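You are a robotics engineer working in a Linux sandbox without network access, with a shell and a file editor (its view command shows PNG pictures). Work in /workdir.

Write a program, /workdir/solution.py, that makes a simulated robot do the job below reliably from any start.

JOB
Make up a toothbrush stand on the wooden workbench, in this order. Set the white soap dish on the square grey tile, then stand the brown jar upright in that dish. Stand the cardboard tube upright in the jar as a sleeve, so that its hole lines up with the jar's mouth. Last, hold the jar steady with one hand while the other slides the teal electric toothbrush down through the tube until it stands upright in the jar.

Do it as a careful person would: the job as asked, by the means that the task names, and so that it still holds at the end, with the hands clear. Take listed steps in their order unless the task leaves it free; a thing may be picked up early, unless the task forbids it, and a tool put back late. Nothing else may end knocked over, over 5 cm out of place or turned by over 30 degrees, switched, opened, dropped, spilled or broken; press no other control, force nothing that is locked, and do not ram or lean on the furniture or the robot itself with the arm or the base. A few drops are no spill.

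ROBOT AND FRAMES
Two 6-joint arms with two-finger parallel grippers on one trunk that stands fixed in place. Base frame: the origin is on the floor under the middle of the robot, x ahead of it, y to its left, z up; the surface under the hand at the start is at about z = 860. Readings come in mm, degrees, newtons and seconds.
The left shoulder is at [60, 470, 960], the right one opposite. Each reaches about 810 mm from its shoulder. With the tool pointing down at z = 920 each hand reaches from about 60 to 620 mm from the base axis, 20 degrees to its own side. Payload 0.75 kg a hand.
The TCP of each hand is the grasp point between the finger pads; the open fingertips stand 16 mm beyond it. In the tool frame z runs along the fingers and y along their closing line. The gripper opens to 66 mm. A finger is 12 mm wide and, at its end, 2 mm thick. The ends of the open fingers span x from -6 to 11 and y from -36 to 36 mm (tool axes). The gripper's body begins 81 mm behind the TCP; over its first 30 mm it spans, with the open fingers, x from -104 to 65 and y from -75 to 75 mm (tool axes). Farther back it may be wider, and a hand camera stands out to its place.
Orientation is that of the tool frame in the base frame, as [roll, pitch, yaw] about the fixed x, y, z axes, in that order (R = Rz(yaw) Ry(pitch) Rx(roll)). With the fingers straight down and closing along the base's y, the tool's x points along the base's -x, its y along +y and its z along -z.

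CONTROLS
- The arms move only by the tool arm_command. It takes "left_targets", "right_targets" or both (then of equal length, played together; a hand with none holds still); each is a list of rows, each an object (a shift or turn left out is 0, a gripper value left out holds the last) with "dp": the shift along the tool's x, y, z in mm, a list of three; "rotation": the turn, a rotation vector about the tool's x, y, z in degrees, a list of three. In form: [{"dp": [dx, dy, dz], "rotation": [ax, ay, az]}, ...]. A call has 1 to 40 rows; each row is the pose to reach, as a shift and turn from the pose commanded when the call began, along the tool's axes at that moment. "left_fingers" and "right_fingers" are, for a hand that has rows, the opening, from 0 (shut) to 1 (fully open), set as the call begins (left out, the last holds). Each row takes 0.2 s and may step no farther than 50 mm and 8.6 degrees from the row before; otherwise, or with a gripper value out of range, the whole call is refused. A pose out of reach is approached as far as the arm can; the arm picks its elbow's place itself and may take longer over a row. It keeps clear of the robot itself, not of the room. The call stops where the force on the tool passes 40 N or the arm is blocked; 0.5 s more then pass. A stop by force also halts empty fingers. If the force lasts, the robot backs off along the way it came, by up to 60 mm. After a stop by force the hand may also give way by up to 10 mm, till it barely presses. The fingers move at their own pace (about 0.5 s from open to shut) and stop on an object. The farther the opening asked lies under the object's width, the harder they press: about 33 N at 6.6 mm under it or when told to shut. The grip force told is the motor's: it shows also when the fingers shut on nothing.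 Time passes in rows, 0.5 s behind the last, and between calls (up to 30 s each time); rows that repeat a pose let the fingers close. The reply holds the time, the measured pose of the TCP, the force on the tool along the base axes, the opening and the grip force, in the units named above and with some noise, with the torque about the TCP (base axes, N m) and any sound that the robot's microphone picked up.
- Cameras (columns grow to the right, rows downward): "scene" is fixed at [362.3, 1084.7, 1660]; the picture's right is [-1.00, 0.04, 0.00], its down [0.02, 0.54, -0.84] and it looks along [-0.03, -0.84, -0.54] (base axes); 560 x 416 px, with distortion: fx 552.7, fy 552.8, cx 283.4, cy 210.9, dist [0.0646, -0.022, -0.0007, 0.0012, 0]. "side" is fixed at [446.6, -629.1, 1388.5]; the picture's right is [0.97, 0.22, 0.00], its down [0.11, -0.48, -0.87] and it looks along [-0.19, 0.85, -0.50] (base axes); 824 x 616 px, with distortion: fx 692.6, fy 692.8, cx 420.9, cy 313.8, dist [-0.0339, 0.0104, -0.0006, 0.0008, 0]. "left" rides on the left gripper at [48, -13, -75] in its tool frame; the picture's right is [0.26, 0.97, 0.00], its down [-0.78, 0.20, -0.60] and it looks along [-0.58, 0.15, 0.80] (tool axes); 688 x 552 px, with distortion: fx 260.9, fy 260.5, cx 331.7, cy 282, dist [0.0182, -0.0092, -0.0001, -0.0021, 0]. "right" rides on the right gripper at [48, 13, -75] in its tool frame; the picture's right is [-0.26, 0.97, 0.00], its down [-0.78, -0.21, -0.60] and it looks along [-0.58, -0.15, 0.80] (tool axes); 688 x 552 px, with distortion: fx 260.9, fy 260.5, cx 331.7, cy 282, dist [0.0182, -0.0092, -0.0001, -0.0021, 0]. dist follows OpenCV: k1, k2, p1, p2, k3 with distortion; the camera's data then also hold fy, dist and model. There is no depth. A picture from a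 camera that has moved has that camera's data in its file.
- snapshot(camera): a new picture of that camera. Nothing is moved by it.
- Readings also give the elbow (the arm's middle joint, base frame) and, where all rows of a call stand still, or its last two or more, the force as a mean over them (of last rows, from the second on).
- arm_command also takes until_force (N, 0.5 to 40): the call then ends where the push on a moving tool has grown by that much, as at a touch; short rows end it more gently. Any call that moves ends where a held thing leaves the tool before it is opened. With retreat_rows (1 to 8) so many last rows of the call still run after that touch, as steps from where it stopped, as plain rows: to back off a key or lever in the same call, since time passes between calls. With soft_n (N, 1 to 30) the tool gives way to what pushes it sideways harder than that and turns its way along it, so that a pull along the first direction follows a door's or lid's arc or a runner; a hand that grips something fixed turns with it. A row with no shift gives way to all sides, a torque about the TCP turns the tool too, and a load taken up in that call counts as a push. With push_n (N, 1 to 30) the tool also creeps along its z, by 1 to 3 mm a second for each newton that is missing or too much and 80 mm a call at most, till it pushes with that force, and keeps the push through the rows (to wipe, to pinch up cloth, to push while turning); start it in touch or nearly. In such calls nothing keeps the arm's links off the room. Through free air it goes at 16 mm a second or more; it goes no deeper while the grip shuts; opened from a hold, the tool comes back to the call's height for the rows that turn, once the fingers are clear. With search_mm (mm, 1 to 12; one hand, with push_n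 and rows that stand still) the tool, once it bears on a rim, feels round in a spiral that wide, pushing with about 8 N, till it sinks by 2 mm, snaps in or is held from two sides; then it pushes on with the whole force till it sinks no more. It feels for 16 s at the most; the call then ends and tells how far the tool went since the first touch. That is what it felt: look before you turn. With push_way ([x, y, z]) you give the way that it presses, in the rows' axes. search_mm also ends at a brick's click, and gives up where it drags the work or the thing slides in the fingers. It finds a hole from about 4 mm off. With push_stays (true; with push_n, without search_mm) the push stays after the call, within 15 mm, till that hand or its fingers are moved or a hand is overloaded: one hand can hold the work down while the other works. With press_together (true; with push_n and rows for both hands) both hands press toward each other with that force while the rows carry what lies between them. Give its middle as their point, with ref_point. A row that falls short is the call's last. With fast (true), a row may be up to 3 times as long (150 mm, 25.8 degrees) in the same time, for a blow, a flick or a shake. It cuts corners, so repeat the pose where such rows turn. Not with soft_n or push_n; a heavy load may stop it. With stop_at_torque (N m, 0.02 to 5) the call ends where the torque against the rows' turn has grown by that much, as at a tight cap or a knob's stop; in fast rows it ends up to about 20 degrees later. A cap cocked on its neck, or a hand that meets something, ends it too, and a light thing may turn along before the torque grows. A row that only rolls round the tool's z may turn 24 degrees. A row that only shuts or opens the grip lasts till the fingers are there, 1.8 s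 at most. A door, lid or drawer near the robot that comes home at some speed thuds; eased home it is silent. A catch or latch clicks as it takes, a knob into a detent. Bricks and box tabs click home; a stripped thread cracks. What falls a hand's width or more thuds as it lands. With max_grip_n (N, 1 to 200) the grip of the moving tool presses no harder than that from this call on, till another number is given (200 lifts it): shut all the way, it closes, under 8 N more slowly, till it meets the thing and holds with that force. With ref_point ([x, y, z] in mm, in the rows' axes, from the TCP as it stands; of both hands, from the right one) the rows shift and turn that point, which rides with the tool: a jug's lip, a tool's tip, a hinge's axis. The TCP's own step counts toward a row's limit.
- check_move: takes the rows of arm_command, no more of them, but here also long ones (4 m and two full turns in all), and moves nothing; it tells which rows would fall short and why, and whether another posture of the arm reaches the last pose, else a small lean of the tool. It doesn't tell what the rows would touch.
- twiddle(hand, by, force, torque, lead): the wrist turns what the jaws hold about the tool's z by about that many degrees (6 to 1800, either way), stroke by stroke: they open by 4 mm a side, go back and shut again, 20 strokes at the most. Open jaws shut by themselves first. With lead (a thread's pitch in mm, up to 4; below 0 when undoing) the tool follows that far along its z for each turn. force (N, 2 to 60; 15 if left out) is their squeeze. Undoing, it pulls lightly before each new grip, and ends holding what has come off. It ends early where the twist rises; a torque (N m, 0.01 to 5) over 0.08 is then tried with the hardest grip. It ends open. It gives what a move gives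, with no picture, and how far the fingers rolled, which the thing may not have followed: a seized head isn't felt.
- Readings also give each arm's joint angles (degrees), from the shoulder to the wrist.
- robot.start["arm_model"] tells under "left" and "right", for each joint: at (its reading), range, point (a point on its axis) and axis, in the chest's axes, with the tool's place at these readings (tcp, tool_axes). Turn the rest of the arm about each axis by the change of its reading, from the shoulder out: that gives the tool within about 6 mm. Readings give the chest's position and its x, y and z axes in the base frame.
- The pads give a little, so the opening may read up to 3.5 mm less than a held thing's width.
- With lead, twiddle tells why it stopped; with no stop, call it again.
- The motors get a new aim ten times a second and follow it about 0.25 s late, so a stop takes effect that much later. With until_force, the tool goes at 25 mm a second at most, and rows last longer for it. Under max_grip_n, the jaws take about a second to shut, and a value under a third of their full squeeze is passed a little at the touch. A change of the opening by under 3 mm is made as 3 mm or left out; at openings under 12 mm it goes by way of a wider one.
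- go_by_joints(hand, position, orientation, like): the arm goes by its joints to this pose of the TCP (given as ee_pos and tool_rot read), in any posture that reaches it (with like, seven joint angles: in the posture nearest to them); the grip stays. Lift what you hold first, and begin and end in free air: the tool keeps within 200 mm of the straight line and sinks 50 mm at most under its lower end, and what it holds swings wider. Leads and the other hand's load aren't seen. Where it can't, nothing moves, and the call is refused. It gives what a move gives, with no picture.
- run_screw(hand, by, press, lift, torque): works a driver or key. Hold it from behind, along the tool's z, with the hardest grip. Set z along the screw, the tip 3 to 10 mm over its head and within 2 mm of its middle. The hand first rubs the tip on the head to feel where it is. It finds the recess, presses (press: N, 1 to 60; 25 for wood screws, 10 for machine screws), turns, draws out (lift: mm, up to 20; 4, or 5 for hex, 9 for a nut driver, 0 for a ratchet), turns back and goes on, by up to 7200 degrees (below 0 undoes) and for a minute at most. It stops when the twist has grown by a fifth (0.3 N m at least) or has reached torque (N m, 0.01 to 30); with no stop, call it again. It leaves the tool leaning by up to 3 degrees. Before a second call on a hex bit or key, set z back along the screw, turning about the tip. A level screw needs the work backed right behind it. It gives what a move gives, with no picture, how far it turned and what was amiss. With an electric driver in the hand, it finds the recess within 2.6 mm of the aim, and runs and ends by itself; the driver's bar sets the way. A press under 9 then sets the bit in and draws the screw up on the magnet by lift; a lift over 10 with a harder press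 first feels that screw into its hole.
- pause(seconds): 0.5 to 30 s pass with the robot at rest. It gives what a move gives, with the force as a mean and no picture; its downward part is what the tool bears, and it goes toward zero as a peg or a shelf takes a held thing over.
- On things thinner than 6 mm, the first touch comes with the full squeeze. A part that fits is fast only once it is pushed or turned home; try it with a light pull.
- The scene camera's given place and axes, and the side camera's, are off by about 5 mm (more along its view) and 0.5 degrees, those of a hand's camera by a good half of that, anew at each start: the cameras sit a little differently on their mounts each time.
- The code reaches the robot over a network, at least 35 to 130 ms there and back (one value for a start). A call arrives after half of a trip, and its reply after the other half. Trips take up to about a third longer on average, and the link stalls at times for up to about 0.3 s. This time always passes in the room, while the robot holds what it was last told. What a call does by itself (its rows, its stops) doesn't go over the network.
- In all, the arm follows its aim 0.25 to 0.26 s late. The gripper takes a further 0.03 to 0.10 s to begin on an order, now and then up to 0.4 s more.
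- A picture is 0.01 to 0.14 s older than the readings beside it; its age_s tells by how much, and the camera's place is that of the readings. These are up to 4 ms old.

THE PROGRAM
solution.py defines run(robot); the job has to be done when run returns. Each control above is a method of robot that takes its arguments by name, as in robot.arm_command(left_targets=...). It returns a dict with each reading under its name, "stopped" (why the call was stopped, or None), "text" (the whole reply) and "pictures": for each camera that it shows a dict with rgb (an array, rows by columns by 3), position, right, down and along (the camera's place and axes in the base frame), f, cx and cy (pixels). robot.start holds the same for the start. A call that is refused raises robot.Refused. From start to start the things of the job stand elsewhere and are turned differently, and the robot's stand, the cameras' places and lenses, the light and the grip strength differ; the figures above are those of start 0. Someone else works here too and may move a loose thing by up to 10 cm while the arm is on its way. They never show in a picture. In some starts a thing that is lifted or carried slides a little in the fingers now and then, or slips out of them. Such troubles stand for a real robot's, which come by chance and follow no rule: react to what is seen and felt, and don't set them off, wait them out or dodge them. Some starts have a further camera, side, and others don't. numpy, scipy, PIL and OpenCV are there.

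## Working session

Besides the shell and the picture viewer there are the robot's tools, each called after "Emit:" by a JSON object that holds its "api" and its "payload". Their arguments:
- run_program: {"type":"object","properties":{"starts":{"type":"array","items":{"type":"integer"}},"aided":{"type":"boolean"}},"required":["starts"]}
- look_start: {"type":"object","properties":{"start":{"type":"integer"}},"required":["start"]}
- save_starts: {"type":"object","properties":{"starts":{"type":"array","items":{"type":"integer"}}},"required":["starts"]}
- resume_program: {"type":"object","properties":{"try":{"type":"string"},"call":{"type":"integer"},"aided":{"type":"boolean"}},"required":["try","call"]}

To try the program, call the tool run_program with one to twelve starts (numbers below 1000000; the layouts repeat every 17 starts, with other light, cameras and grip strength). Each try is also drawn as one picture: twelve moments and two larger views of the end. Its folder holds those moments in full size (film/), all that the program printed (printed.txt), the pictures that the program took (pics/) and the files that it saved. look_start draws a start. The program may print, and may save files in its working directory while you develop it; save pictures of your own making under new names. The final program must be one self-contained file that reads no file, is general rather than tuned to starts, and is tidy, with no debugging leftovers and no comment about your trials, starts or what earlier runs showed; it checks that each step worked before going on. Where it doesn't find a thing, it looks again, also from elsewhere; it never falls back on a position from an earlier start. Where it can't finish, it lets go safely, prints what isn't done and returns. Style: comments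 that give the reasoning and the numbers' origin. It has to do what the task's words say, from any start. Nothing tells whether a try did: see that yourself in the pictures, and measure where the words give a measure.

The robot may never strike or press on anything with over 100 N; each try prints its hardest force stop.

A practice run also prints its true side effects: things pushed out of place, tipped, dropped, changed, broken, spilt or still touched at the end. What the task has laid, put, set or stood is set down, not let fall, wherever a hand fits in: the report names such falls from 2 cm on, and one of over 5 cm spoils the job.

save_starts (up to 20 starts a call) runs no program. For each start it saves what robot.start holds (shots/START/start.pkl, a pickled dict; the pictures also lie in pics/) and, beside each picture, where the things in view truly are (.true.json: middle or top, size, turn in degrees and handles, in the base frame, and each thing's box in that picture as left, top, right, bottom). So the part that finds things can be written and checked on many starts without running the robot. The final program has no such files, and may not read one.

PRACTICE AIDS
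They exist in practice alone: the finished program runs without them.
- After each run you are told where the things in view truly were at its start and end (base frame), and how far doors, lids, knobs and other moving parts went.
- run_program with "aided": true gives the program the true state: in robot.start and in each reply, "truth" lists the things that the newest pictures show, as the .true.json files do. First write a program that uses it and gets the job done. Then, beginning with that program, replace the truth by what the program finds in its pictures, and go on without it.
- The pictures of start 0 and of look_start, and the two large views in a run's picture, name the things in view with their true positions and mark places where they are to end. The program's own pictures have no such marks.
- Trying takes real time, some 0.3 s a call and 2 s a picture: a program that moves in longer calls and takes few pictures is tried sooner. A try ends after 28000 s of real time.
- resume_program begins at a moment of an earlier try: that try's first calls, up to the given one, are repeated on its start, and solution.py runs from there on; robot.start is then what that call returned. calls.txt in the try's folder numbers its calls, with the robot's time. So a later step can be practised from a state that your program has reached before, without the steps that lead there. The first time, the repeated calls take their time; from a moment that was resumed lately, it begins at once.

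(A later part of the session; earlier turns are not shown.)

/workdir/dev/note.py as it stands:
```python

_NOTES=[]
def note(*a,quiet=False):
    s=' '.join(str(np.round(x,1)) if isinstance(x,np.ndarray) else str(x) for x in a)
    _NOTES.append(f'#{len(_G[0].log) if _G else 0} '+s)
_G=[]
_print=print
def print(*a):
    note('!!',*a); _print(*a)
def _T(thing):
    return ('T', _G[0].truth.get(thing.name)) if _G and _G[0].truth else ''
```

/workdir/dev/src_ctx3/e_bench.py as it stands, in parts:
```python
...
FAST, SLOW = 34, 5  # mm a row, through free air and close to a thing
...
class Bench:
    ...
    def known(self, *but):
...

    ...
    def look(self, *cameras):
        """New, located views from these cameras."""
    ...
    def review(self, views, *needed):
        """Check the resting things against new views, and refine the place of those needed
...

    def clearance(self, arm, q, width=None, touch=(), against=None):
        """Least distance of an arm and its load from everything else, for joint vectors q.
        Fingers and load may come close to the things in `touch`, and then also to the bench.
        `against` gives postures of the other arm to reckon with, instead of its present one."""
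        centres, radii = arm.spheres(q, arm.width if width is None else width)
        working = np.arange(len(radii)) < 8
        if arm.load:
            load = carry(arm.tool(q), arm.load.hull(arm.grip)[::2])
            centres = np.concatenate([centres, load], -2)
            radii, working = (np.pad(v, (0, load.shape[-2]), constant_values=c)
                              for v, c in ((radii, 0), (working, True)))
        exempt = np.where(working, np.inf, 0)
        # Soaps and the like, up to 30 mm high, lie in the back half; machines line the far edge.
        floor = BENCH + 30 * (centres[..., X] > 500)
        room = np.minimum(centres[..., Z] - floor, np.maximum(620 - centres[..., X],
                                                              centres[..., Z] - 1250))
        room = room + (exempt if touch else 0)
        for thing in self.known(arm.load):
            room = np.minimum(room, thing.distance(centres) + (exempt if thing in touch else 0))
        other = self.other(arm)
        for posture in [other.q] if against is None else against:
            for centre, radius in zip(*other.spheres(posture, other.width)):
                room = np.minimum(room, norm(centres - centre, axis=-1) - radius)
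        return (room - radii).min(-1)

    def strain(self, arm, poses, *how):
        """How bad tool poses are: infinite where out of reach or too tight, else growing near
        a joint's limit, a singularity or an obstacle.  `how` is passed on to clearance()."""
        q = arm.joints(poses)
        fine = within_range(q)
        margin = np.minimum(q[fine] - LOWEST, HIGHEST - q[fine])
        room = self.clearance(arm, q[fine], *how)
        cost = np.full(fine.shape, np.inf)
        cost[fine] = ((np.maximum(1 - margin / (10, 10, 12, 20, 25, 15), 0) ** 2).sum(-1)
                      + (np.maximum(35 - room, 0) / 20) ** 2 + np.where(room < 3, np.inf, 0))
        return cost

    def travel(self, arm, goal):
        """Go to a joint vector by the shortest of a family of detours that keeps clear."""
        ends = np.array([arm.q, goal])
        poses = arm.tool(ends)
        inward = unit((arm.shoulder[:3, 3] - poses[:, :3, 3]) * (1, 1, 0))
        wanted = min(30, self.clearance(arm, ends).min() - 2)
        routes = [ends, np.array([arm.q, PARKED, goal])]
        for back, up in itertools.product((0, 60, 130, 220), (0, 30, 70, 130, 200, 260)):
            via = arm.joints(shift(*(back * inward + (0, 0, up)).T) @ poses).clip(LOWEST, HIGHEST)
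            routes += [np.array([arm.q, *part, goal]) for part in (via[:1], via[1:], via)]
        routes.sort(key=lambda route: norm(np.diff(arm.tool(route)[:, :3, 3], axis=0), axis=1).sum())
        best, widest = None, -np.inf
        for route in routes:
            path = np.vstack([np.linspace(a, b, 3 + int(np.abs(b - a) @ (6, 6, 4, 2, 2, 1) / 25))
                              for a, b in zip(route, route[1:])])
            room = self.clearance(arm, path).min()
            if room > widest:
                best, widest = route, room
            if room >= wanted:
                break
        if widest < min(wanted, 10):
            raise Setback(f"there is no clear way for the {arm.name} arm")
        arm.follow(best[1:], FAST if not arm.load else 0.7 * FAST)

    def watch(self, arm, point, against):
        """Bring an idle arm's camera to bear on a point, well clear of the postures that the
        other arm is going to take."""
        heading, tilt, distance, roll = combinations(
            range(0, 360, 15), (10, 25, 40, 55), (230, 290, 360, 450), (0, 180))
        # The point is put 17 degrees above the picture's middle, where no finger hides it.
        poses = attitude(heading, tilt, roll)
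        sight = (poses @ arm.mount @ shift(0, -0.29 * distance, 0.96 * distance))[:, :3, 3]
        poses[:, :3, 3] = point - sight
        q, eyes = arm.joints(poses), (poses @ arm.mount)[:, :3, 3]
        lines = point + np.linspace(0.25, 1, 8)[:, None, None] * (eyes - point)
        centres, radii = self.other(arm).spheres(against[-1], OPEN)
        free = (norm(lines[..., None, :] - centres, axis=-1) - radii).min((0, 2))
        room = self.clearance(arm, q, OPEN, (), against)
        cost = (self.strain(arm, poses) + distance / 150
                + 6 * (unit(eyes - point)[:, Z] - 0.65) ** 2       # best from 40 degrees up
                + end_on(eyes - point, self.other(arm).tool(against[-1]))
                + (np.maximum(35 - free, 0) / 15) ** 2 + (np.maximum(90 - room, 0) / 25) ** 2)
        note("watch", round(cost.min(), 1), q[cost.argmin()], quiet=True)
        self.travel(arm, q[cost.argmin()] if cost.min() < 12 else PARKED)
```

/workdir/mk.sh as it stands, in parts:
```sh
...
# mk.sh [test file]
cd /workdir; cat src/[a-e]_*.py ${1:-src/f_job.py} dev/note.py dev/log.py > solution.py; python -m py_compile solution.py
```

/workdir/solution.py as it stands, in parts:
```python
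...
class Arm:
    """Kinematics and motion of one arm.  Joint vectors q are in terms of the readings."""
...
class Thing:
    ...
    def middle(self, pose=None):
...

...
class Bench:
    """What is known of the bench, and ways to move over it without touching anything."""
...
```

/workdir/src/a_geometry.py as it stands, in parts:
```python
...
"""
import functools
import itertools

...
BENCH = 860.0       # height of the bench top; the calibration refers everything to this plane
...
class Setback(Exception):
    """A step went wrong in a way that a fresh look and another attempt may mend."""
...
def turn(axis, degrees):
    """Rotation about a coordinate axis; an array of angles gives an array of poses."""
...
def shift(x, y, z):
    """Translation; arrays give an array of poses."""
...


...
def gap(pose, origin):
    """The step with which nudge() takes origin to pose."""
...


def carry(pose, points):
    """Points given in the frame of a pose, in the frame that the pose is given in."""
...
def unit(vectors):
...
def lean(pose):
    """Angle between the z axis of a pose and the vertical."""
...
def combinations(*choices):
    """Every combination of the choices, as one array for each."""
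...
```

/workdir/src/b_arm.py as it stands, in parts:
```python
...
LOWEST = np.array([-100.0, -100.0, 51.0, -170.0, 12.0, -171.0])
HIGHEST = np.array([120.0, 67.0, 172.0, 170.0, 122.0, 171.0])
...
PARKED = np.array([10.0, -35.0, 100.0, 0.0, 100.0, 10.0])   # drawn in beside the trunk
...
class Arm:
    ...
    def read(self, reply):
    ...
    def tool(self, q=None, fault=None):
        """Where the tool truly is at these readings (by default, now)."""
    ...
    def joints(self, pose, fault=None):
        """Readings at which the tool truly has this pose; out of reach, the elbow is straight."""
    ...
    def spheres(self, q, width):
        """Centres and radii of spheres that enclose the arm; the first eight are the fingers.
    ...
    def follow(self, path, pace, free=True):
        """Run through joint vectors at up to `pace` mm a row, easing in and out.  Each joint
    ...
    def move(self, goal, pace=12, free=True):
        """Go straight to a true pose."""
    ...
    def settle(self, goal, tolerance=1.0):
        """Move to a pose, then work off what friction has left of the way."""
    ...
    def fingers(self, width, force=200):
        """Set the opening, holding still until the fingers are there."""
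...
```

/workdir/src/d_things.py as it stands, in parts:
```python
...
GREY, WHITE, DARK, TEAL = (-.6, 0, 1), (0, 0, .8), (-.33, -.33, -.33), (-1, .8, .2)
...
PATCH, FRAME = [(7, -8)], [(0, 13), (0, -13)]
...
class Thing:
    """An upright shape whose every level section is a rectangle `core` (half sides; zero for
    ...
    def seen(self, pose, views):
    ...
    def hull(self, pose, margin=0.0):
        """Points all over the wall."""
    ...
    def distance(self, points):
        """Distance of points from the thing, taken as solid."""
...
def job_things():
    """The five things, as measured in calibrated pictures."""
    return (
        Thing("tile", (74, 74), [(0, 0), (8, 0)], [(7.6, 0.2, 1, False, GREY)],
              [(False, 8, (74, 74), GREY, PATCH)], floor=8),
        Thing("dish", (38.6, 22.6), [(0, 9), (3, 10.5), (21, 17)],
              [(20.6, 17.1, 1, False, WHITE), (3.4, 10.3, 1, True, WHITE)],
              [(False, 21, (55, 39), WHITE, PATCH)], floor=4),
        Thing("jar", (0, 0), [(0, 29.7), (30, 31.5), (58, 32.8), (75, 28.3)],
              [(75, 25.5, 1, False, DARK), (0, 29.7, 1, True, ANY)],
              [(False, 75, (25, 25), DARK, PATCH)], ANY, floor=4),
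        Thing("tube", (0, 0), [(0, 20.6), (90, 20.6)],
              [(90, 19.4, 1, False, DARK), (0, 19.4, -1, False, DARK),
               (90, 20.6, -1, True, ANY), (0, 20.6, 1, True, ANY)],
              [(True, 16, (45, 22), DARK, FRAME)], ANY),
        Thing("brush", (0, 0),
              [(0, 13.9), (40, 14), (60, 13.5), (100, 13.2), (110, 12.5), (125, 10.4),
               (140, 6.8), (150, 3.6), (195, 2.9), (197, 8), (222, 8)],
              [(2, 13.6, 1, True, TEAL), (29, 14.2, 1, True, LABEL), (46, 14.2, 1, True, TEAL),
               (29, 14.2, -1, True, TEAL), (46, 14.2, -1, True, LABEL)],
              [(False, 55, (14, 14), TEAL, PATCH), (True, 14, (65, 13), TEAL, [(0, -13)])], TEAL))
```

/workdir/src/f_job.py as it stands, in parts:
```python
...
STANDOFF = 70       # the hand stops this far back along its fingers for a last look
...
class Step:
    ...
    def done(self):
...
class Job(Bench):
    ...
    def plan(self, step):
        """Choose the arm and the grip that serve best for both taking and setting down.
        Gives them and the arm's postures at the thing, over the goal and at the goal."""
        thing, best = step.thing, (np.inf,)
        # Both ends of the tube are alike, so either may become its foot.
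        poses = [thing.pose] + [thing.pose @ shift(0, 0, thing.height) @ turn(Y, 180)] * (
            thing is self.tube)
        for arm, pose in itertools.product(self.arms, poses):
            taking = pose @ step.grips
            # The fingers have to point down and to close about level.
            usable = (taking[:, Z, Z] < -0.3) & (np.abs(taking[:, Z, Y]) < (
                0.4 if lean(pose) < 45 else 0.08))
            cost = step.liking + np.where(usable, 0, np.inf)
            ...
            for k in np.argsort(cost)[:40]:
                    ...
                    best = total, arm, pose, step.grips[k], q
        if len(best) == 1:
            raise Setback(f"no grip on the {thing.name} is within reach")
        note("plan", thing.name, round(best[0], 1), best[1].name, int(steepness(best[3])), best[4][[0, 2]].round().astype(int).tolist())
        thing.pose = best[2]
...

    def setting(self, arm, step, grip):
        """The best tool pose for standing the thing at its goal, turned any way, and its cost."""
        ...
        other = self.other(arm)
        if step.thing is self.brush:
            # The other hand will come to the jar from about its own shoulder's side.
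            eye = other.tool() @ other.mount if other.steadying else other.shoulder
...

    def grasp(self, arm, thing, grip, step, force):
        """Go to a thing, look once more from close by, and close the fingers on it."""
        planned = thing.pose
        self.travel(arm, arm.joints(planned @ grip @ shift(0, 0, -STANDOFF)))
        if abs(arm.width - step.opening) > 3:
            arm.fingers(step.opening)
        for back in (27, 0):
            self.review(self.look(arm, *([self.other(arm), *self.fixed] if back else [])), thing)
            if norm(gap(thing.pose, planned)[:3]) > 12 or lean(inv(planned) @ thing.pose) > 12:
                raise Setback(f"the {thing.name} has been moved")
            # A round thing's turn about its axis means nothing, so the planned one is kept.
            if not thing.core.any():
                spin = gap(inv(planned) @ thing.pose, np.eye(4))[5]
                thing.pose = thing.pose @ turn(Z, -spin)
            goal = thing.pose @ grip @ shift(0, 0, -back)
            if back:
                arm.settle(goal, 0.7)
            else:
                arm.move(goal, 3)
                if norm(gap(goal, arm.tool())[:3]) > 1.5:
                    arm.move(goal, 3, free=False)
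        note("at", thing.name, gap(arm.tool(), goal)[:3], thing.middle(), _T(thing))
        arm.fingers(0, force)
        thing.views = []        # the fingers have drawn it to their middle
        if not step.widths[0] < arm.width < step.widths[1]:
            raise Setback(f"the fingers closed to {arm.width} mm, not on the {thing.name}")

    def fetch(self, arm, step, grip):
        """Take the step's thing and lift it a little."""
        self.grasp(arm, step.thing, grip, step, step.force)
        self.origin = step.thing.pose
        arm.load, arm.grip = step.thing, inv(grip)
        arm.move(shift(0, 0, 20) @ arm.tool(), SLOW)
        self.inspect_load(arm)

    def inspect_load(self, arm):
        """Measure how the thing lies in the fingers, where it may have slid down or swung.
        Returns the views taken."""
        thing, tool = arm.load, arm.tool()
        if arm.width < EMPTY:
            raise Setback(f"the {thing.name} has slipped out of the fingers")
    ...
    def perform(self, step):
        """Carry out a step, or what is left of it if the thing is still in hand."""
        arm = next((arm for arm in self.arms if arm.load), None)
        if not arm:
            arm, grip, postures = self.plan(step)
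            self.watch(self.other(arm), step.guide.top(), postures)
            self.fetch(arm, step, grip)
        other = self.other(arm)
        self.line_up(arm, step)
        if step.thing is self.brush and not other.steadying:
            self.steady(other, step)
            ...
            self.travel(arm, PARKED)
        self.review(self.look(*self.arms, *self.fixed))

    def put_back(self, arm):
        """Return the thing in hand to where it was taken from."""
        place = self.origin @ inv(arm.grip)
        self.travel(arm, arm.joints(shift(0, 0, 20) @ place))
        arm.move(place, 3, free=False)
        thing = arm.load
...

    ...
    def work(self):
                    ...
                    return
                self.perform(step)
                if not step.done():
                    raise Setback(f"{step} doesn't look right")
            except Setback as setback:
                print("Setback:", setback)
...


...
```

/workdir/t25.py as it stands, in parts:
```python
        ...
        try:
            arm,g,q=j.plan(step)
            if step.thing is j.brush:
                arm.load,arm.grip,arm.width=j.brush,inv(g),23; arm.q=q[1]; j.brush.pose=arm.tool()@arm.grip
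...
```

```bash
cd /workdir && python - <<'E'
def sub(f,a,b,n=1):
    s=open(f).read(); assert s.count(a)==n,(f,a,s.count(a)); open(f,'w').write(s.replace(a,b))
def between(f,a,b,new):
    s=open(f).read(); i=s.index(a); j=s.index(b,i); open(f,'w').write(s[:i]+new+s[j:])
e='src/e_bench.py'
between(e,'    def clearance(self','    def strain(','''    def clearances(self, arm, q, width=None, touch=(), against=None):
        """Distances of an arm and its load from each obstacle (last axis) at joint vectors q.
        Fingers and load may come close to the things in `touch`, and then also to the bench.
        `against` gives postures of the other arm to reckon with, instead of its present one."""
        centres, radii = arm.spheres(q, arm.width if width is None else width)
        working = np.arange(len(radii)) < 8
        if arm.load:
            load = carry(arm.tool(q), arm.load.hull(arm.grip)[::2])
            centres = np.concatenate([centres, load], -2)
            radii, working = (np.pad(v, (0, load.shape[-2]), constant_values=c)
                              for v, c in ((radii, 0), (working, True)))
        exempt = np.where(working, np.inf, 0)
        x, z = centres[..., X], centres[..., Z] - BENCH
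        # Soaps up to 20 mm high lie beyond x = 500, and machines stand beyond x = 620.
        rooms = [z, np.hypot(np.maximum(500 - x, 0), np.maximum(z - 20, 0))]
        rooms = [room + (exempt if touch else 0) for room in rooms] + [np.maximum(620 - x, z - 390)]
        rooms += [thing.distance(centres) + (exempt if thing in touch else 0)
                  for thing in self.known(arm.load)]
        other = self.other(arm)
        for posture in [other.q] if against is None else against:
            rooms.append(np.min([norm(centres - centre, axis=-1) - radius for centre, radius
                                 in zip(*other.spheres(posture, other.width))], 0))
        return np.stack([(room - radii).min(-1) for room in rooms], -1)

    def clearance(self, *how):
        return self.clearances(*how).min(-1)

''')
between(e,'    def travel(self','    def watch(','''    def travel(self, arm, goal):
        """Go to a joint vector by the shortest of a family of detours that keeps 30 mm clear.
        What is closer than that at either end has to be left behind by 1 mm in 5."""
        ends = np.array([arm.q, goal])
        poses, at_ends = arm.tool(ends), self.clearances(arm, ends) - 3
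        inward = unit((arm.shoulder[:3, 3] - poses[:, :3, 3]) * (1, 1, 0))
        routes = [ends, np.array([arm.q, PARKED, goal])]
        for back, up in itertools.product((0, 60, 130, 220), (0, 30, 70, 130, 200, 260)):
            via = arm.joints(shift(*(back * inward + (0, 0, up)).T) @ poses).clip(LOWEST, HIGHEST)
            routes += [np.array([arm.q, *part, goal]) for part in (via[:1], via[1:], via)]
        routes.sort(key=lambda way: norm(np.diff(arm.tool(way)[:, :3, 3], axis=0), axis=1).sum())
        best, most = None, -np.inf
        for route in routes:
            path = np.vstack([np.linspace(a, b, 3 + int(np.abs(b - a) @ (6, 6, 4, 2, 2, 1) / 15))
                              for a, b in zip(route, route[1:])])
            away = norm(arm.tool(path)[:, None, :3, 3] - poses[:, :3, 3], axis=-1)
            rooms = self.clearances(arm, path)
            spare = (rooms - np.minimum(30, (at_ends + away[..., None] / 5).min(1))).min()
            if spare > most and (rooms > np.minimum(12, at_ends.min(0))).all():
                best, most = route, spare
            if most >= 0:
                break
        note("travel", arm.name, round(most, 1), quiet=True) if most < 0 else 0
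        if best is None:
            raise Setback(f"there is no clear way for the {arm.name} arm")
        arm.follow(best[1:], 0.7 * FAST if arm.load else FAST)

''')
d='src/d_things.py'
sub(d,'''              [(False, 75, (25, 25), DARK, PATCH)], ANY, floor=4),''','''              [(False, 75, (25, 25), DARK, PATCH), (True, 28, (38, 32), DARK, [(0, -13)])],
              ANY, floor=4),''')
sub(d,'''[(True, 16, (45, 22), DARK, FRAME)], ANY),''','''[(True, 16, (45, 22), DARK, FRAME), (False, 90, (19, 19), DARK, PATCH)], ANY),''')
j='src/f_job.py'
sub(j,'''        if len(best) == 1:
            raise Setback(f"no grip on the {thing.name} is within reach")
''','''        if len(best) == 1:
            return None
''')
sub(j,'''        Gives them and the arm's postures at the thing, over the goal and at the goal."""''','''        Gives them and the arm's postures at the thing, over the goal and at the goal, or None
        if nothing serves."""''')
sub(j,'''    def setting(self''','''    def relay(self, step):
        """Where no one grip serves for both ends of a step, the thing is first stood on a free
        spot between the arms.  Gives the step that does so."""
        thing, interim = step.thing, copy.copy(step)
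        interim.seat = interim.guide = spot = Thing("bench", (0, 0), [(0, 0)], [], [], floor=0)
        spots = combinations(range(280, 461, 45), range(-180, 271, 45), [BENCH]).T
        for point in sorted(spots, key=lambda point: norm(point[:2] - (370, 0))):
            if min(other.distance(point[None])[0] for other in self.known(thing)) > 80:
                spot.seen(shift(*point), [])
                present, thing.pose = thing.pose, spot.pose
                onward, thing.pose = self.plan(step), present
                if onward and self.plan(interim):
                    return interim
        raise Setback(f"no grip on the {thing.name} is within reach")

    def setting(self''')
sub(j,'''        if step.thing is self.brush:
            # The other''','''        if step.guide is self.tube:
            # The other''')
between(j,'    def grasp(self','            if norm(gap(thing.pose, planned)','''    def grasp(self, arm, thing, grip, step, force):
        """Go to a thing, looking again on the way, and close the fingers on it."""
        planned = thing.pose

        def check(*cameras):
            self.review(self.look(arm, *cameras), thing)
XX''')
between(j,'XX','        note("at"','''            if norm(gap(thing.pose, planned)[:3]) > 12 or lean(inv(planned) @ thing.pose) > 12:
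                raise Setback(f"the {thing.name} has been moved")
            # A round thing's turn about its axis means nothing, so the planned one is kept.
            if not thing.core.any():
                thing.pose = thing.pose @ turn(Z, -gap(inv(planned) @ thing.pose, np.eye(4))[5])

        # The first halt is clear of wherever the thing may have been moved since the last look.
        halts = np.array([shift(0, 0, up) @ planned @ grip @ shift(0, 0, -back)
                          for back, up in ((150, 0), (120, 50), (STANDOFF, 110))])
        cost = self.strain(arm, halts) + (0, 0.5, 1)
        if np.isfinite(cost.min()):
            self.travel(arm, arm.joints(halts[cost.argmin()]))
            check(*self.fixed)
        self.travel(arm, arm.joints(planned @ grip @ shift(0, 0, -STANDOFF)))
        if abs(arm.width - step.opening) > 3:
            arm.fingers(step.opening)
        check(self.other(arm), *self.fixed)
        arm.settle(thing.pose @ grip @ shift(0, 0, -27), 0.7)
        check()
        goal = thing.pose @ grip
        arm.move(goal, 3)
        if norm(gap(goal, arm.tool())[:3]) > 1.5:
            arm.move(goal, 3, free=False)
''')
sub(j,'''        arm.move(shift(0, 0, 20) @ arm.tool(), SLOW)
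        self.inspect_load(arm)
''','''        arm.move(shift(0, 0, 20) @ arm.tool(), SLOW)
        self.inspect_load(arm)
        # The fingers have only 12 to 17 mm of the dish or the tube.  With half of that gone,
        # a new grip here is better than a fall on the way.
        if step.thing in (self.dish, self.tube) and norm((arm.grip @ grip)[:3, 3]) > 7:
            self.put_back(arm)
            raise Setback(f"the {step.thing.name} has slid in the fingers")
''')
sub(j,'''        if not arm:
            arm, grip, postures = self.plan(step)
''','''        if not arm:
            if not self.plan(step):
                step = self.relay(step)
            arm, grip, postures = self.plan(step)
''')
sub(j,'if step.thing is self.brush and not other.steadying:','if step.guide is self.tube and not other.steadying:')
sub(j,'''        self.review(self.look(*self.arms, *self.fixed))

    def put_back''','''        self.review(self.look(*self.arms, *self.fixed))
        if not step.done():
            raise Setback(f"{step} doesn't look right")

    def put_back''')
sub(j,'''                self.perform(step)
                if not step.done():
                    raise Setback(f"{step} doesn't look right")
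''','''                self.perform(step)
''')
sub(j,'''        self.travel(arm, arm.joints(shift(0, 0, 20) @ place))
        arm.move(place''','''        if norm(gap(place, arm.tool())[:3]) > 25:
            self.travel(arm, arm.joints(shift(0, 0, 20) @ place))
        arm.move(place''')
sub('src/a_geometry.py','import functools\n','import copy\nimport functools\n')
s=open('t25.py').read()
s=s.replace("            arm,g,q=j.plan(step)\n","            if not j.plan(step):\n                t0=time.time(); r=j.relay(step); print(s,th.name,where,'relay',step.thing.name,r.goal()[:2,3],round(time.time()-t0)); step.thing.pose=r.goal()\n            arm,g,q=j.plan(step)\n")
open('t25.py','w').write(s)
E
(python t18.py 0 > /tmp/a0 & python t18.py 1 > /tmp/a1; wait; cat /tmp/a0 /tmp/a1 | grep -v array| cut -c1-150); (python t25.py 0 3 > /tmp/a0 & python t25.py 1 3 > /tmp/a1; wait; cat /tmp/a0 /tmp/a1)
```

```text
0 [432. 163.] dish 1.1 l 42 | jar 0.3 l 48 | tube 1.1 l 54 | brush 0.2 l 70 | hold 1.5 68 e0.0 | 2.8 turn -10 room 13 head [-10, 79] 0
2 [301. 162.] dish 1.0 l 21 | jar 0.6 l 54 | tube 1.0 l 54 | brush 0.1 l 70 | hold 0.3 63 e0.2 | 2.1 turn -10 room 13 head [-20, 100] 0
4 [355. 124.] dish 0.8 l 14 | jar 0.5 r 48 | tube 0.7 l 54 | brush 0.2 l 70 | hold 0.3 63 e0.0 | 2.3 turn -10 room 13 head [-19, 89] 0
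6 [402. 173.] dish 0.9 l 21 | jar 4.9 l 61 | tube 1.0 l 54 | brush 0.3 l 61 | hold 1.4 68 e0.0 | 3.2 turn -10 room 13 head [-10, 80] 0
8 [417. 111.] dish 1.3 l 33 | jar 0.5 l 54 | tube 0.9 l 54 | brush 0.2 l 70 | hold 0.2 63 e0.0 | 2.5 turn 0 room 13 head [-20, 89] 0
10 [436.  53.] dish 1.3 r 21 | jar 0.3 l 48 | tube 0.8 l 45 | brush 0.3 l 70 | hold 0.3 63 e0.0 | 2.4 turn -0 room 13 head [-20, 89] 0
12 [486.  56.] dish 1.1 r 42 | jar 0.7 r 48 | tube 0.7 l 45 | brush 0.3 l 70 | hold 0.2 63 e0.0 | 2.8 turn -0 room 13 head [-19, 79] 0
14 [418.  79.] dish 0.9 r 33 | jar 0.5 r 48 | tube 0.9 l 54 | brush 0.2 l 70 | hold 0.4 63 e0.0 | 2.5 turn 0 room 13 head [-20, 90] 0
16 [404. 104.] dish 0.8 l 33 | jar 0.5 r 48 | tube 0.8 l 54 | brush 1.1 l 70 | hold 0.2 63 e0.0 | 2.5 turn 0 room 13 head [-19, 90] 0
1 [359.  98.] dish 1.0 r 21 | jar 0.5 r 48 | tube 0.7 l 54 | brush 0.2 l 70 | hold 0.3 63 e0.2 | 2.1 turn -10 room 13 head [-20, 100] 0
3 [316. 115.] dish 0.8 r 21 | jar 0.4 r 48 | tube 1.4 l 54 | brush 0.2 l 61 | hold 0.5 63 e0.5 | 2.1 turn -0 room 13 head [-19, 110] 0
5 [402. 142.] dish 0.7 l 21 | jar 0.4 l 48 | tube 2.5 l 45 | brush 0.2 l 70 | hold 0.3 63 e0.0 | 2.5 turn 0 room 13 head [-19, 90] 0
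7 [420.  42.] dish 0.8 r 21 | jar 0.4 r 48 | tube 0.7 l 54 | brush 0.2 l 70 | hold 0.5 63 e0.0 | 2.7 turn -10 room 13 head [-20, 79] 0
9 [316. 109.] dish 0.7 r 21 | jar 0.4 r 48 | tube 0.8 l 54 | brush 0.2 l 70 | hold 0.7 63 e0.0 | 2.2 turn -10 room 13 head [-20, 90] 0
11 [421. 150.] dish 0.9 l 21 | jar 2.7 r 54 | tube 2.0 l 45 | brush 0.2 l 70 | hold 0.6 63 e0.0 | 2.9 turn -0 room 13 head [-19, 80] 0
13 [383.  27.] dish 0.5 r 14 | jar 0.3 r 48 | tube 0.8 l 45 | brush 0.2 l 70 | hold 0.6 63 e0.0 | 2.6 turn -10 room 13 head [-20, 79] 0
15 [395. 117.] dish 1.0 l 33 | jar 0.7 r 48 | tube 1.7 l 54 | brush 0.2 l 70 | hold 0.3 63 e0.2 | 2.2 turn 0 room 13 head [-20, 99] 0
6 jar [488.0, -219.0] relay jar [370.   0.] 0
6 tile [458.0, 201.0] [458. 201.] the jar can't be reached to steady it
0 dish [340.0, -189.0] relay dish [280. -90.] 0
135
11 tile [398.0, 245.0] [398. 245.] no grip on the tube is within reach
11 tile [398.0, 245.0] [398. 245.] the jar can't be reached to steady it
120
```

```bash
cd /workdir && cat > dev/inject.py <<'E'

# ---- development only: own fault injection (let go in mid-carry) to practise recovery
_follow = Arm.follow
_state = {}
def follow(self, path, pace, free=True):
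    if not _state:
        rng = np.random.default_rng(int(abs(sum(_G[0].start['right_ee_pos']) + sum(_G[0].start['left_contact_force']) * 7) * 10))
        _state.update(name=str(rng.choice(DROPS)), part=rng.uniform(0.05, 0.9), done=False)
    if self.load and self.load.name == _state['name'] and not _state['done'] and pace == 0.7 * FAST:
        _state['done'] = True
        full = np.vstack([self.q, path]); full = np.vstack([np.linspace(a, b, 11)[1:] for a, b in zip(full, full[1:])])
        _follow(self, full[:1 + int(len(full) * _state['part'])], pace, free)
        note('INJECT', self.load.name, round(_state['part'], 2), self.load.middle())
        self.fingers(66); self.fingers(66)
        raise Setback('injected drop of the ' + self.load.name)
    _follow(self, path, pace, free)
Arm.follow = follow
E
cat > dev/noside.py <<'E'

_init = Bench.__init__
def init(self, robot):
    _init(self, robot); self.fixed = ['scene']
Bench.__init__ = init
E
cat > mk.sh <<'E'
#!/bin/bash
# mk.sh [extra dev files...]
cd /workdir; cat src/[a-f]_*.py dev/note.py dev/log.py "$@" > solution.py; python -m py_compile solution.py
E
./mk.sh dev/noside.py
```

```text
(no output)
```

Emit:
{"api": "run_program", "payload": {"starts": [55,56,57,58,59,60], "aided": true}}

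```text
start 55: the program ran to its end; ended at 385 s after 224 calls; force stops 0; side effects: none; picture: runs/016_start55/film.png
truly, at the start (base frame, mm): soap dish middle [299.0, -56.0, 871.0], turned -173.0 degrees; spare floor tile middle [355.0, 124.0, 864.0], turned -3.0 degrees; refill jar middle [446.0, -140.0, 897.0], turned -156.0 degrees; cardboard roll core middle [375.0, 270.0, 880.0], turned 90.0 degrees; electric toothbrush middle [489.0, 283.0, 971.0], turned -36.0 degrees; soap blank middle [537.0, -75.0, 869.0], turned -126.0 degrees; soap blank middle [562.0, -185.0, 869.0], turned -103.0 degrees; soap end middle [571.0, 150.0, 865.0], turned -114.0 degrees; soap blank middle [547.0, -270.0, 869.0], turned -62.0 degrees; soap end middle [580.0, 90.0, 865.0], turned -64.0 degrees; soap end middle [582.0, 30.0, 865.0], turned -69.0 degrees; travel soap case lid middle [525.0, -380.0, 891.0], turned to -0.0 degrees (shut 0.0, open 100.0); scaled tap aerator middle [580.0, 300.0, 867.0], turned -90.0 degrees; travel soap case middle [527.0, -380.0, 874.0], turned -90.0 degrees
truly, at the end (base frame, mm): soap dish middle [355.0, 124.0, 879.0], turned -160.0 degrees; spare floor tile middle [355.0, 124.0, 864.0], turned -3.0 degrees; refill jar middle [356.0, 125.0, 909.0], turned -151.0 degrees; cardboard roll core middle [356.0, 124.0, 921.0], turned -95.0 degrees; electric toothbrush middle [357.0, 122.0, 987.0], turned -78.0 degrees; jaw of peg one middle [294.0, -535.0, 865.0], turned to -0.0 degrees (shut 0.0, open 16.0); spring clothes peg middle [301.0, -541.0, 865.0], turned -103.0 degrees; jaw of peg four middle [334.0, -536.0, 865.0], turned to -0.0 degrees (shut 0.0, open 16.0); spring clothes peg middle [341.0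, -541.0, 865.0], turned -99.0 degrees; jaw of peg two middle [294.0, -636.0, 865.0], turned to -0.0 degrees (shut 0.0, open 16.0); spring clothes peg middle [301.0, -641.0, 865.0], turned -98.0 degrees; jaw of peg five middle [334.0, -636.0, 865.0], turned to -0.0 degrees (shut 0.0, open 16.0); spring clothes peg middle [341.0, -641.0, 865.0], turned -98.0 degrees; travel soap case lid middle [525.0, -380.0, 891.0], turned to -0.0 degrees (shut 0.0, open 100.0); travel soap case middle [527.0, -380.0, 874.0], turned -90.0 degrees; scaled shower rose middle [557.0, 480.0, 871.0], turned -90.0 degrees
truly, parts that move: travel soap case lid turns from 0 (shut) to 100 (open) degrees: -0 at the start, -0 to -0 on the way, -0 at the end; jaw of peg one turns from 0 (shut) to 16 (open) degrees: -0 at the start, -0 to -0 on the way, -0 at the end; jaw of peg four turns from 0 (shut) to 16 (open) degrees: -0 at the start, -0 to -0 on the way, -0 at the end; jaw of peg two turns from 0 (shut) to 16 (open) degrees: -0 at the start, -0 to -0 on the way, -0 at the end; jaw of peg five turns from 0 (shut) to 16 (open) degrees: -0 at the start, -0 to -0 on the way, -0 at the end; soap press lever turns from 0 (shut) to 62 (open) degrees: -0 at the start, -0 to -0 on the way, -0 at the end; soap press die slides from 0 (shut) to 28 (open) mm: 0 at the start, 0 to 0 on the way, 0 at the end; soap press tray slides from 0 (shut) to 85 (open) mm: 0 at the start, 0 to 0 on the way, 0 at the end
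The toothbrush stand is made up.

start 56: the program ran to its end; ended at 425 s after 242 calls; force stops 0; side effects: none; picture: runs/016_start56/film.png
truly, at the start (base frame, mm): soap dish middle [303.0, -107.0, 871.0], turned -33.0 degrees; spare floor tile middle [402.0, 142.0, 864.0], turned 169.0 degrees; refill jar middle [443.0, -53.0, 897.0], turned 17.0 degrees; cardboard roll core middle [375.0, 270.0, 880.0], turned 90.0 degrees; electric toothbrush middle [470.0, 290.0, 971.0], turned -40.0 degrees; soap blank middle [537.0, -75.0, 869.0], turned -126.0 degrees; soap end middle [571.0, 150.0, 865.0], turned -114.0 degrees; soap end middle [580.0, 90.0, 865.0], turned -64.0 degrees; scaled tap aerator middle [580.0, 300.0, 867.0], turned -90.0 degrees; soap blank middle [562.0, -185.0, 869.0], turned -103.0 degrees; soap end middle [582.0, 30.0, 865.0], turned -69.0 degrees; soap blank middle [547.0, -270.0, 869.0], turned -62.0 degrees; tap aerator middle [589.0, 340.0, 867.0], turned -90.0 degrees; tap aerator middle [579.0, 380.0, 867.0], turned -90.0 degrees; travel soap case lid middle [525.0, -380.0, 891.0], turned to -0.0 degrees (shut 0.0, open 100.0)
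truly, at the end (base frame, mm): soap dish middle [402.0, 141.0, 879.0], turned 10.0 degrees; spare floor tile middle [402.0, 142.0, 864.0], turned 169.0 degrees; refill jar middle [402.0, 142.0, 909.0], turned 43.0 degrees; cardboard roll core middle [401.0, 139.0, 921.0], turned -26.0 degrees; electric toothbrush middle [401.0, 137.0, 987.0], turned -71.0 degrees; jaw of peg one middle [294.0, -535.0, 865.0], turned to -0.0 degrees (shut 0.0, open 16.0); spring clothes peg middle [301.0, -541.0, 865.0], turned -103.0 degrees; jaw of peg four middle [334.0, -536.0, 865.0], turned to -0.0 degrees (shut 0.0, open 16.0); spring clothes peg middle [341.0, -541.0, 865.0], turned -99.0 degrees; jaw of peg two middle [294.0, -636.0, 865.0], turned to -0.0 degrees (shut 0.0, open 16.0); spring clothes peg middle [301.0, -641.0, 865.0], turned -98.0 degrees; jaw of peg five middle [334.0, -636.0, 865.0], turned to -0.0 degrees (shut 0.0, open 16.0); spring clothes peg middle [341.0, -641.0, 865.0], turned -98.0 degrees; travel soap case lid middle [525.0, -380.0, 891.0], turned to -0.0 degrees (shut 0.0, open 100.0); travel soap case middle [527.0, -380.0, 874.0], turned -90.0 degrees; scaled shower rose middle [557.0, 480.0, 871.0], turned -90.0 degrees
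truly, parts that move: travel soap case lid turns from 0 (shut) to 100 (open) degrees: -0 at the start, -0 to -0 on the way, -0 at the end; jaw of peg one turns from 0 (shut) to 16 (open) degrees: -0 at the start, -0 to -0 on the way, -0 at the end; jaw of peg four turns from 0 (shut) to 16 (open) degrees: -0 at the start, -0 to -0 on the way, -0 at the end; jaw of peg two turns from 0 (shut) to 16 (open) degrees: -0 at the start, -0 to -0 on the way, -0 at the end; jaw of peg five turns from 0 (shut) to 16 (open) degrees: -0 at the start, -0 to -0 on the way, -0 at the end; soap press lever turns from 0 (shut) to 62 (open) degrees: -0 at the start, -0 to -0 on the way, -0 at the end; soap press die slides from 0 (shut) to 28 (open) mm: 0 at the start, 0 to 0 on the way, 0 at the end; soap press tray slides from 0 (shut) to 85 (open) mm: 0 at the start, 0 to 0 on the way, 0 at the end
The toothbrush stand is made up.

start 57: the program ran to its end; ended at 465 s after 263 calls; force stops 0; side effects: none; picture: runs/016_start57/film.png
truly, at the start (base frame, mm): soap dish middle [423.0, -30.0, 871.0], turned 180.0 degrees; spare floor tile middle [402.0, 173.0, 864.0], turned 88.0 degrees; refill jar middle [458.0, -147.0, 897.0], turned 65.0 degrees; cardboard roll core middle [375.0, 320.0, 880.0], turned 90.0 degrees; electric toothbrush middle [394.0, 415.0, 971.0], turned -47.0 degrees; soap end middle [571.0, 200.0, 865.0], turned -114.0 degrees; soap blank middle [537.0, -25.0, 869.0], turned -126.0 degrees; soap end middle [580.0, 140.0, 865.0], turned -64.0 degrees; soap blank middle [562.0, -135.0, 869.0], turned -103.0 degrees; soap end middle [582.0, 80.0, 865.0], turned -69.0 degrees; soap blank middle [547.0, -220.0, 869.0],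 turned -62.0 degrees; scaled tap aerator middle [580.0, 350.0, 867.0], turned -90.0 degrees; travel soap case lid middle [525.0, -330.0, 891.0], turned to -0.0 degrees (shut 0.0, open 100.0); travel soap case middle [527.0, -330.0, 874.0], turned -90.0 degrees; tap aerator middle [589.0, 390.0, 867.0], turned -90.0 degrees
truly, at the end (base frame, mm): soap dish middle [403.0, 172.0, 879.0], turned -169.0 degrees; spare floor tile middle [402.0, 173.0, 864.0], turned 88.0 degrees; refill jar middle [403.0, 172.0, 909.0], turned 106.0 degrees; cardboard roll core middle [405.0, 173.0, 921.0], turned -82.0 degrees; electric toothbrush middle [406.0, 172.0, 987.0], turned -100.0 degrees; jaw of peg one middle [294.0, -485.0, 865.0], turned to -0.0 degrees (shut 0.0, open 16.0); spring clothes peg middle [301.0, -491.0, 865.0], turned -103.0 degrees; jaw of peg four middle [334.0, -486.0, 865.0], turned to -0.0 degrees (shut 0.0, open 16.0); spring clothes peg middle [341.0, -491.0, 865.0], turned -99.0 degrees; jaw of peg two middle [294.0, -586.0, 865.0], turned to -0.0 degrees (shut 0.0, open 16.0); spring clothes peg middle [301.0, -591.0, 865.0], turned -98.0 degrees; jaw of peg five middle [334.0, -586.0, 865.0], turned to -0.0 degrees (shut 0.0, open 16.0); spring clothes peg middle [341.0, -591.0, 865.0], turned -98.0 degrees; jaw of peg three middle [293.0, -686.0, 865.0], turned to -0.0 degrees (shut 0.0, open 16.0); spring clothes peg middle [301.0, -691.0, 865.0], turned -90.0 degrees; jaw of peg six middle [333.0, -687.0, 865.0], turned to -0.0 degrees (shut 0.0, open 16.0)
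truly, parts that move: travel soap case lid turns from 0 (shut) to 100 (open) degrees: -0 at the start, -0 to -0 on the way, -0 at the end; jaw of peg one turns from 0 (shut) to 16 (open) degrees: -0 at the start, -0 to -0 on the way, -0 at the end; jaw of peg four turns from 0 (shut) to 16 (open) degrees: -0 at the start, -0 to -0 on the way, -0 at the end; jaw of peg two turns from 0 (shut) to 16 (open) degrees: -0 at the start, -0 to -0 on the way, -0 at the end; jaw of peg five turns from 0 (shut) to 16 (open) degrees: -0 at the start, -0 to -0 on the way, -0 at the end; jaw of peg three turns from 0 (shut) to 16 (open) degrees: -0 at the start, -0 to -0 on the way, -0 at the end; jaw of peg six turns from 0 (shut) to 16 (open) degrees: -0 at the start, -0 to -0 on the way, -0 at the end; soap press lever turns from 0 (shut) to 62 (open) degrees: -0 at the start, -0 to -0 on the way, -0 at the end
Setback: the jar has been moved
Setback: the jar can't be brought to the dish
Setback: the jar can't be brought to the dish
The toothbrush stand is made up.

start 58: the program ran to its end; ended at 407 s after 245 calls; force stops 0; side effects: none; picture: runs/016_start58/film.png
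truly, at the start (base frame, mm): soap dish middle [435.0, -214.0, 871.0], turned 178.0 degrees; spare floor tile middle [420.0, 42.0, 864.0], turned -136.0 degrees; refill jar middle [389.0, -119.0, 897.0], turned -87.0 degrees; cardboard roll core middle [375.0, 220.0, 880.0], turned 90.0 degrees; electric toothbrush middle [494.0, 346.0, 971.0], turned 69.0 degrees; soap blank middle [537.0, -125.0, 869.0], turned -126.0 degrees; soap blank middle [562.0, -235.0, 869.0], turned -103.0 degrees; soap blank middle [547.0, -320.0, 869.0], turned -62.0 degrees; soap end middle [571.0, 100.0, 865.0], turned -114.0 degrees; soap end middle [580.0, 40.0, 865.0], turned -64.0 degrees; travel soap case lid middle [526.0, -430.0, 891.0], turned to -0.0 degrees (shut 0.0, open 100.0); soap end middle [582.0, -20.0, 865.0], turned -69.0 degrees; travel soap case middle [527.0, -430.0, 874.0], turned -90.0 degrees; scaled tap aerator middle [580.0, 250.0, 867.0], turned -90.0 degrees; tap aerator middle [589.0, 290.0, 867.0], turned -90.0 degrees; bobbin middle [592.0, -420.0, 866.0], turned -90.0 degrees
truly, at the end (base frame, mm): soap dish middle [419.0, 43.0, 879.0], turned 141.0 degrees; spare floor tile middle [420.0, 42.0, 864.0], turned -136.0 degrees; refill jar middle [422.0, 40.0, 909.0], turned -63.0 degrees; cardboard roll core middle [423.0, 39.0, 921.0], turned -90.0 degrees; electric toothbrush middle [422.0, 37.0, 987.0], turned 8.0 degrees; jaw of peg one middle [295.0, -585.0, 865.0], turned to -0.0 degrees (shut 0.0, open 16.0); spring clothes peg middle [301.0, -591.0, 865.0], turned -103.0 degrees; jaw of peg four middle [334.0, -586.0, 865.0], turned to -0.0 degrees (shut 0.0, open 16.0); spring clothes peg middle [341.0, -591.0, 865.0], turned -99.0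 degrees; travel soap case lid middle [526.0, -430.0, 891.0], turned to -0.0 degrees (shut 0.0, open 100.0); jaw of peg two middle [294.0, -686.0, 865.0], turned to -0.0 degrees (shut 0.0, open 16.0); spring clothes peg middle [301.0, -691.0, 865.0], turned -98.0 degrees; jaw of peg five middle [334.0, -686.0, 865.0], turned to -0.0 degrees (shut 0.0, open 16.0); travel soap case middle [527.0, -430.0, 874.0], turned -90.0 degrees; spring clothes peg middle [341.0, -691.0, 865.0], turned -98.0 degrees; candle cup middle [297.0, 730.0, 886.0], turned -90.0 degrees
truly, parts that move: travel soap case lid turns from 0 (shut) to 100 (open) degrees: -0 at the start, -0 to -0 on the way, -0 at the end; jaw of peg one turns from 0 (shut) to 16 (open) degrees: -0 at the start, -0 to -0 on the way, -0 at the end; jaw of peg four turns from 0 (shut) to 16 (open) degrees: -0 at the start, -0 to -0 on the way, -0 at the end; jaw of peg two turns from 0 (shut) to 16 (open) degrees: -0 at the start, -0 to -0 on the way, -0 at the end; jaw of peg five turns from 0 (shut) to 16 (open) degrees: -0 at the start, -0 to -0 on the way, -0 at the end; ultrasonic bath timer turns from 0 (shut) to 240 (open) degrees: 0 at the start, 0 to 0 on the way, 0 at the end; soap press lever turns from 0 (shut) to 62 (open) degrees: -0 at the start, -0 to -0 on the way, -0 at the end; soap press die slides from 0 (shut) to 28 (open) mm: 0 at the start, 0 to 0 on the way, 0 at the end
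The toothbrush stand is made up.

start 59: the program ran to its end; ended at 394 s after 235 calls; force stops 0; side effects: none; picture: runs/016_start59/film.png
truly, at the start (base frame, mm): soap dish middle [352.0, -106.0, 871.0], turned 94.0 degrees; spare floor tile middle [417.0, 111.0, 864.0], turned -99.0 degrees; refill jar middle [451.0, -32.0, 897.0], turned 167.0 degrees; cardboard roll core middle [375.0, 270.0, 880.0], turned 90.0 degrees; electric toothbrush middle [442.0, 411.0, 971.0], turned -176.0 degrees; soap blank middle [537.0, -75.0, 869.0], turned -126.0 degrees; soap end middle [571.0, 150.0, 865.0], turned -114.0 degrees; soap end middle [580.0, 90.0, 865.0], turned -64.0 degrees; soap blank middle [562.0, -185.0, 869.0], turned -103.0 degrees; scaled tap aerator middle [580.0, 300.0, 867.0], turned -90.0 degrees; soap end middle [582.0, 30.0, 865.0], turned -69.0 degrees; soap blank middle [547.0, -270.0, 869.0], turned -62.0 degrees; tap aerator middle [589.0, 340.0, 867.0], turned -90.0 degrees; tap aerator middle [579.0, 380.0, 867.0], turned -90.0 degrees; travel soap case lid middle [525.0, -380.0, 891.0], turned to -0.0 degrees (shut 0.0, open 100.0)
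truly, at the end (base frame, mm): soap dish middle [417.0, 110.0, 879.0], turned 129.0 degrees; spare floor tile middle [417.0, 111.0, 864.0], turned -99.0 degrees; refill jar middle [421.0, 104.0, 909.0], turned 163.0 degrees; cardboard roll core middle [422.0, 104.0, 921.0], turned -115.0 degrees; electric toothbrush middle [423.0, 106.0, 987.0], turned 113.0 degrees; jaw of peg one middle [294.0, -535.0, 865.0], turned to -0.0 degrees (shut 0.0, open 16.0); spring clothes peg middle [301.0, -541.0, 865.0], turned -103.0 degrees; jaw of peg four middle [334.0, -536.0, 865.0], turned to -0.0 degrees (shut 0.0, open 16.0); spring clothes peg middle [341.0, -541.0, 865.0], turned -99.0 degrees; jaw of peg two middle [294.0, -636.0, 865.0], turned to -0.0 degrees (shut 0.0, open 16.0); spring clothes peg middle [301.0, -641.0, 865.0], turned -98.0 degrees; jaw of peg five middle [334.0, -636.0, 865.0], turned to -0.0 degrees (shut 0.0, open 16.0); spring clothes peg middle [341.0, -641.0, 865.0], turned -98.0 degrees; travel soap case lid middle [525.0, -380.0, 891.0], turned to -0.0 degrees (shut 0.0, open 100.0); travel soap case middle [527.0, -380.0, 874.0], turned -90.0 degrees; scaled shower rose middle [557.0, 480.0, 871.0], turned -90.0 degrees
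truly, parts that move: travel soap case lid turns from 0 (shut) to 100 (open) degrees: -0 at the start, -0 to -0 on the way, -0 at the end; jaw of peg one turns from 0 (shut) to 16 (open) degrees: -0 at the start, -0 to -0 on the way, -0 at the end; jaw of peg four turns from 0 (shut) to 16 (open) degrees: -0 at the start, -0 to -0 on the way, -0 at the end; jaw of peg two turns from 0 (shut) to 16 (open) degrees: -0 at the start, -0 to -0 on the way, -0 at the end; jaw of peg five turns from 0 (shut) to 16 (open) degrees: -0 at the start, -0 to -0 on the way, -0 at the end; soap press lever turns from 0 (shut) to 62 (open) degrees: -0 at the start, -0 to -0 on the way, -0 at the end; soap press die slides from 0 (shut) to 28 (open) mm: 0 at the start, 0 to 0 on the way, 0 at the end; soap press tray slides from 0 (shut) to 85 (open) mm: 0 at the start, 0 to 0 on the way, 0 at the end
The toothbrush stand is made up.

start 60: the program ran to its end; ended at 411 s after 246 calls; force stops 0; side effects: none; picture: runs/016_start60/film.png
truly, at the start (base frame, mm): soap dish middle [344.0, -160.0, 871.0], turned 78.0 degrees; spare floor tile middle [316.0, 109.0, 864.0], turned 50.0 degrees; refill jar middle [482.0, -159.0, 897.0], turned 91.0 degrees; cardboard roll core middle [375.0, 270.0, 880.0], turned 90.0 degrees; electric toothbrush middle [452.0, 288.0, 971.0], turned 106.0 degrees; soap blank middle [537.0, -75.0, 869.0], turned -126.0 degrees; soap end middle [571.0, 150.0, 865.0], turned -114.0 degrees; soap end middle [580.0, 90.0, 865.0], turned -64.0 degrees; soap blank middle [562.0, -185.0, 869.0], turned -103.0 degrees; soap end middle [582.0, 30.0, 865.0], turned -69.0 degrees; soap blank middle [547.0, -270.0, 869.0], turned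 -62.0 degrees; travel soap case lid middle [525.0, -380.0, 891.0], turned to -0.0 degrees (shut 0.0, open 100.0); scaled tap aerator middle [580.0, 300.0, 867.0], turned -90.0 degrees
truly, at the end (base frame, mm): soap dish middle [317.0, 111.0, 879.0], turned 120.0 degrees; spare floor tile middle [316.0, 109.0, 864.0], turned 50.0 degrees; refill jar middle [317.0, 112.0, 909.0], turned 131.0 degrees; cardboard roll core middle [317.0, 112.0, 921.0], turned -105.0 degrees; electric toothbrush middle [318.0, 113.0, 987.0], turned 54.0 degrees; jaw of peg one middle [294.0, -535.0, 865.0], turned to -0.0 degrees (shut 0.0, open 16.0); spring clothes peg middle [301.0, -541.0, 865.0], turned -103.0 degrees; jaw of peg four middle [334.0, -536.0, 865.0], turned to -0.0 degrees (shut 0.0, open 16.0); spring clothes peg middle [341.0, -541.0, 865.0], turned -99.0 degrees; jaw of peg two middle [294.0, -636.0, 865.0], turned to -0.0 degrees (shut 0.0, open 16.0); spring clothes peg middle [301.0, -641.0, 865.0], turned -98.0 degrees; jaw of peg five middle [334.0, -636.0, 865.0], turned to -0.0 degrees (shut 0.0, open 16.0); spring clothes peg middle [341.0, -641.0, 865.0], turned -98.0 degrees; travel soap case lid middle [525.0, -380.0, 891.0], turned to -0.0 degrees (shut 0.0, open 100.0); travel soap case middle [527.0, -380.0, 874.0], turned -90.0 degrees; scaled shower rose middle [557.0, 480.0, 871.0], turned -90.0 degrees
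truly, parts that move: travel soap case lid turns from 0 (shut) to 100 (open) degrees: -0 at the start, -0 to -0 on the way, -0 at the end; jaw of peg one turns from 0 (shut) to 16 (open) degrees: -0 at the start, -0 to -0 on the way, -0 at the end; jaw of peg four turns from 0 (shut) to 16 (open) degrees: -0 at the start, -0 to -0 on the way, -0 at the end; jaw of peg two turns from 0 (shut) to 16 (open) degrees: -0 at the start, -0 to -0 on the way, -0 at the end; jaw of peg five turns from 0 (shut) to 16 (open) degrees: -0 at the start, -0 to -0 on the way, -0 at the end; soap press lever turns from 0 (shut) to 62 (open) degrees: -0 at the start, -0 to -0 on the way, -0 at the end; soap press die slides from 0 (shut) to 28 (open) mm: 0 at the start, 0 to 0 on the way, 0 at the end; soap press tray slides from 0 (shut) to 85 (open) mm: 0 at the start, 0 to 0 on the way, 0 at the end
The toothbrush stand is made up.
```

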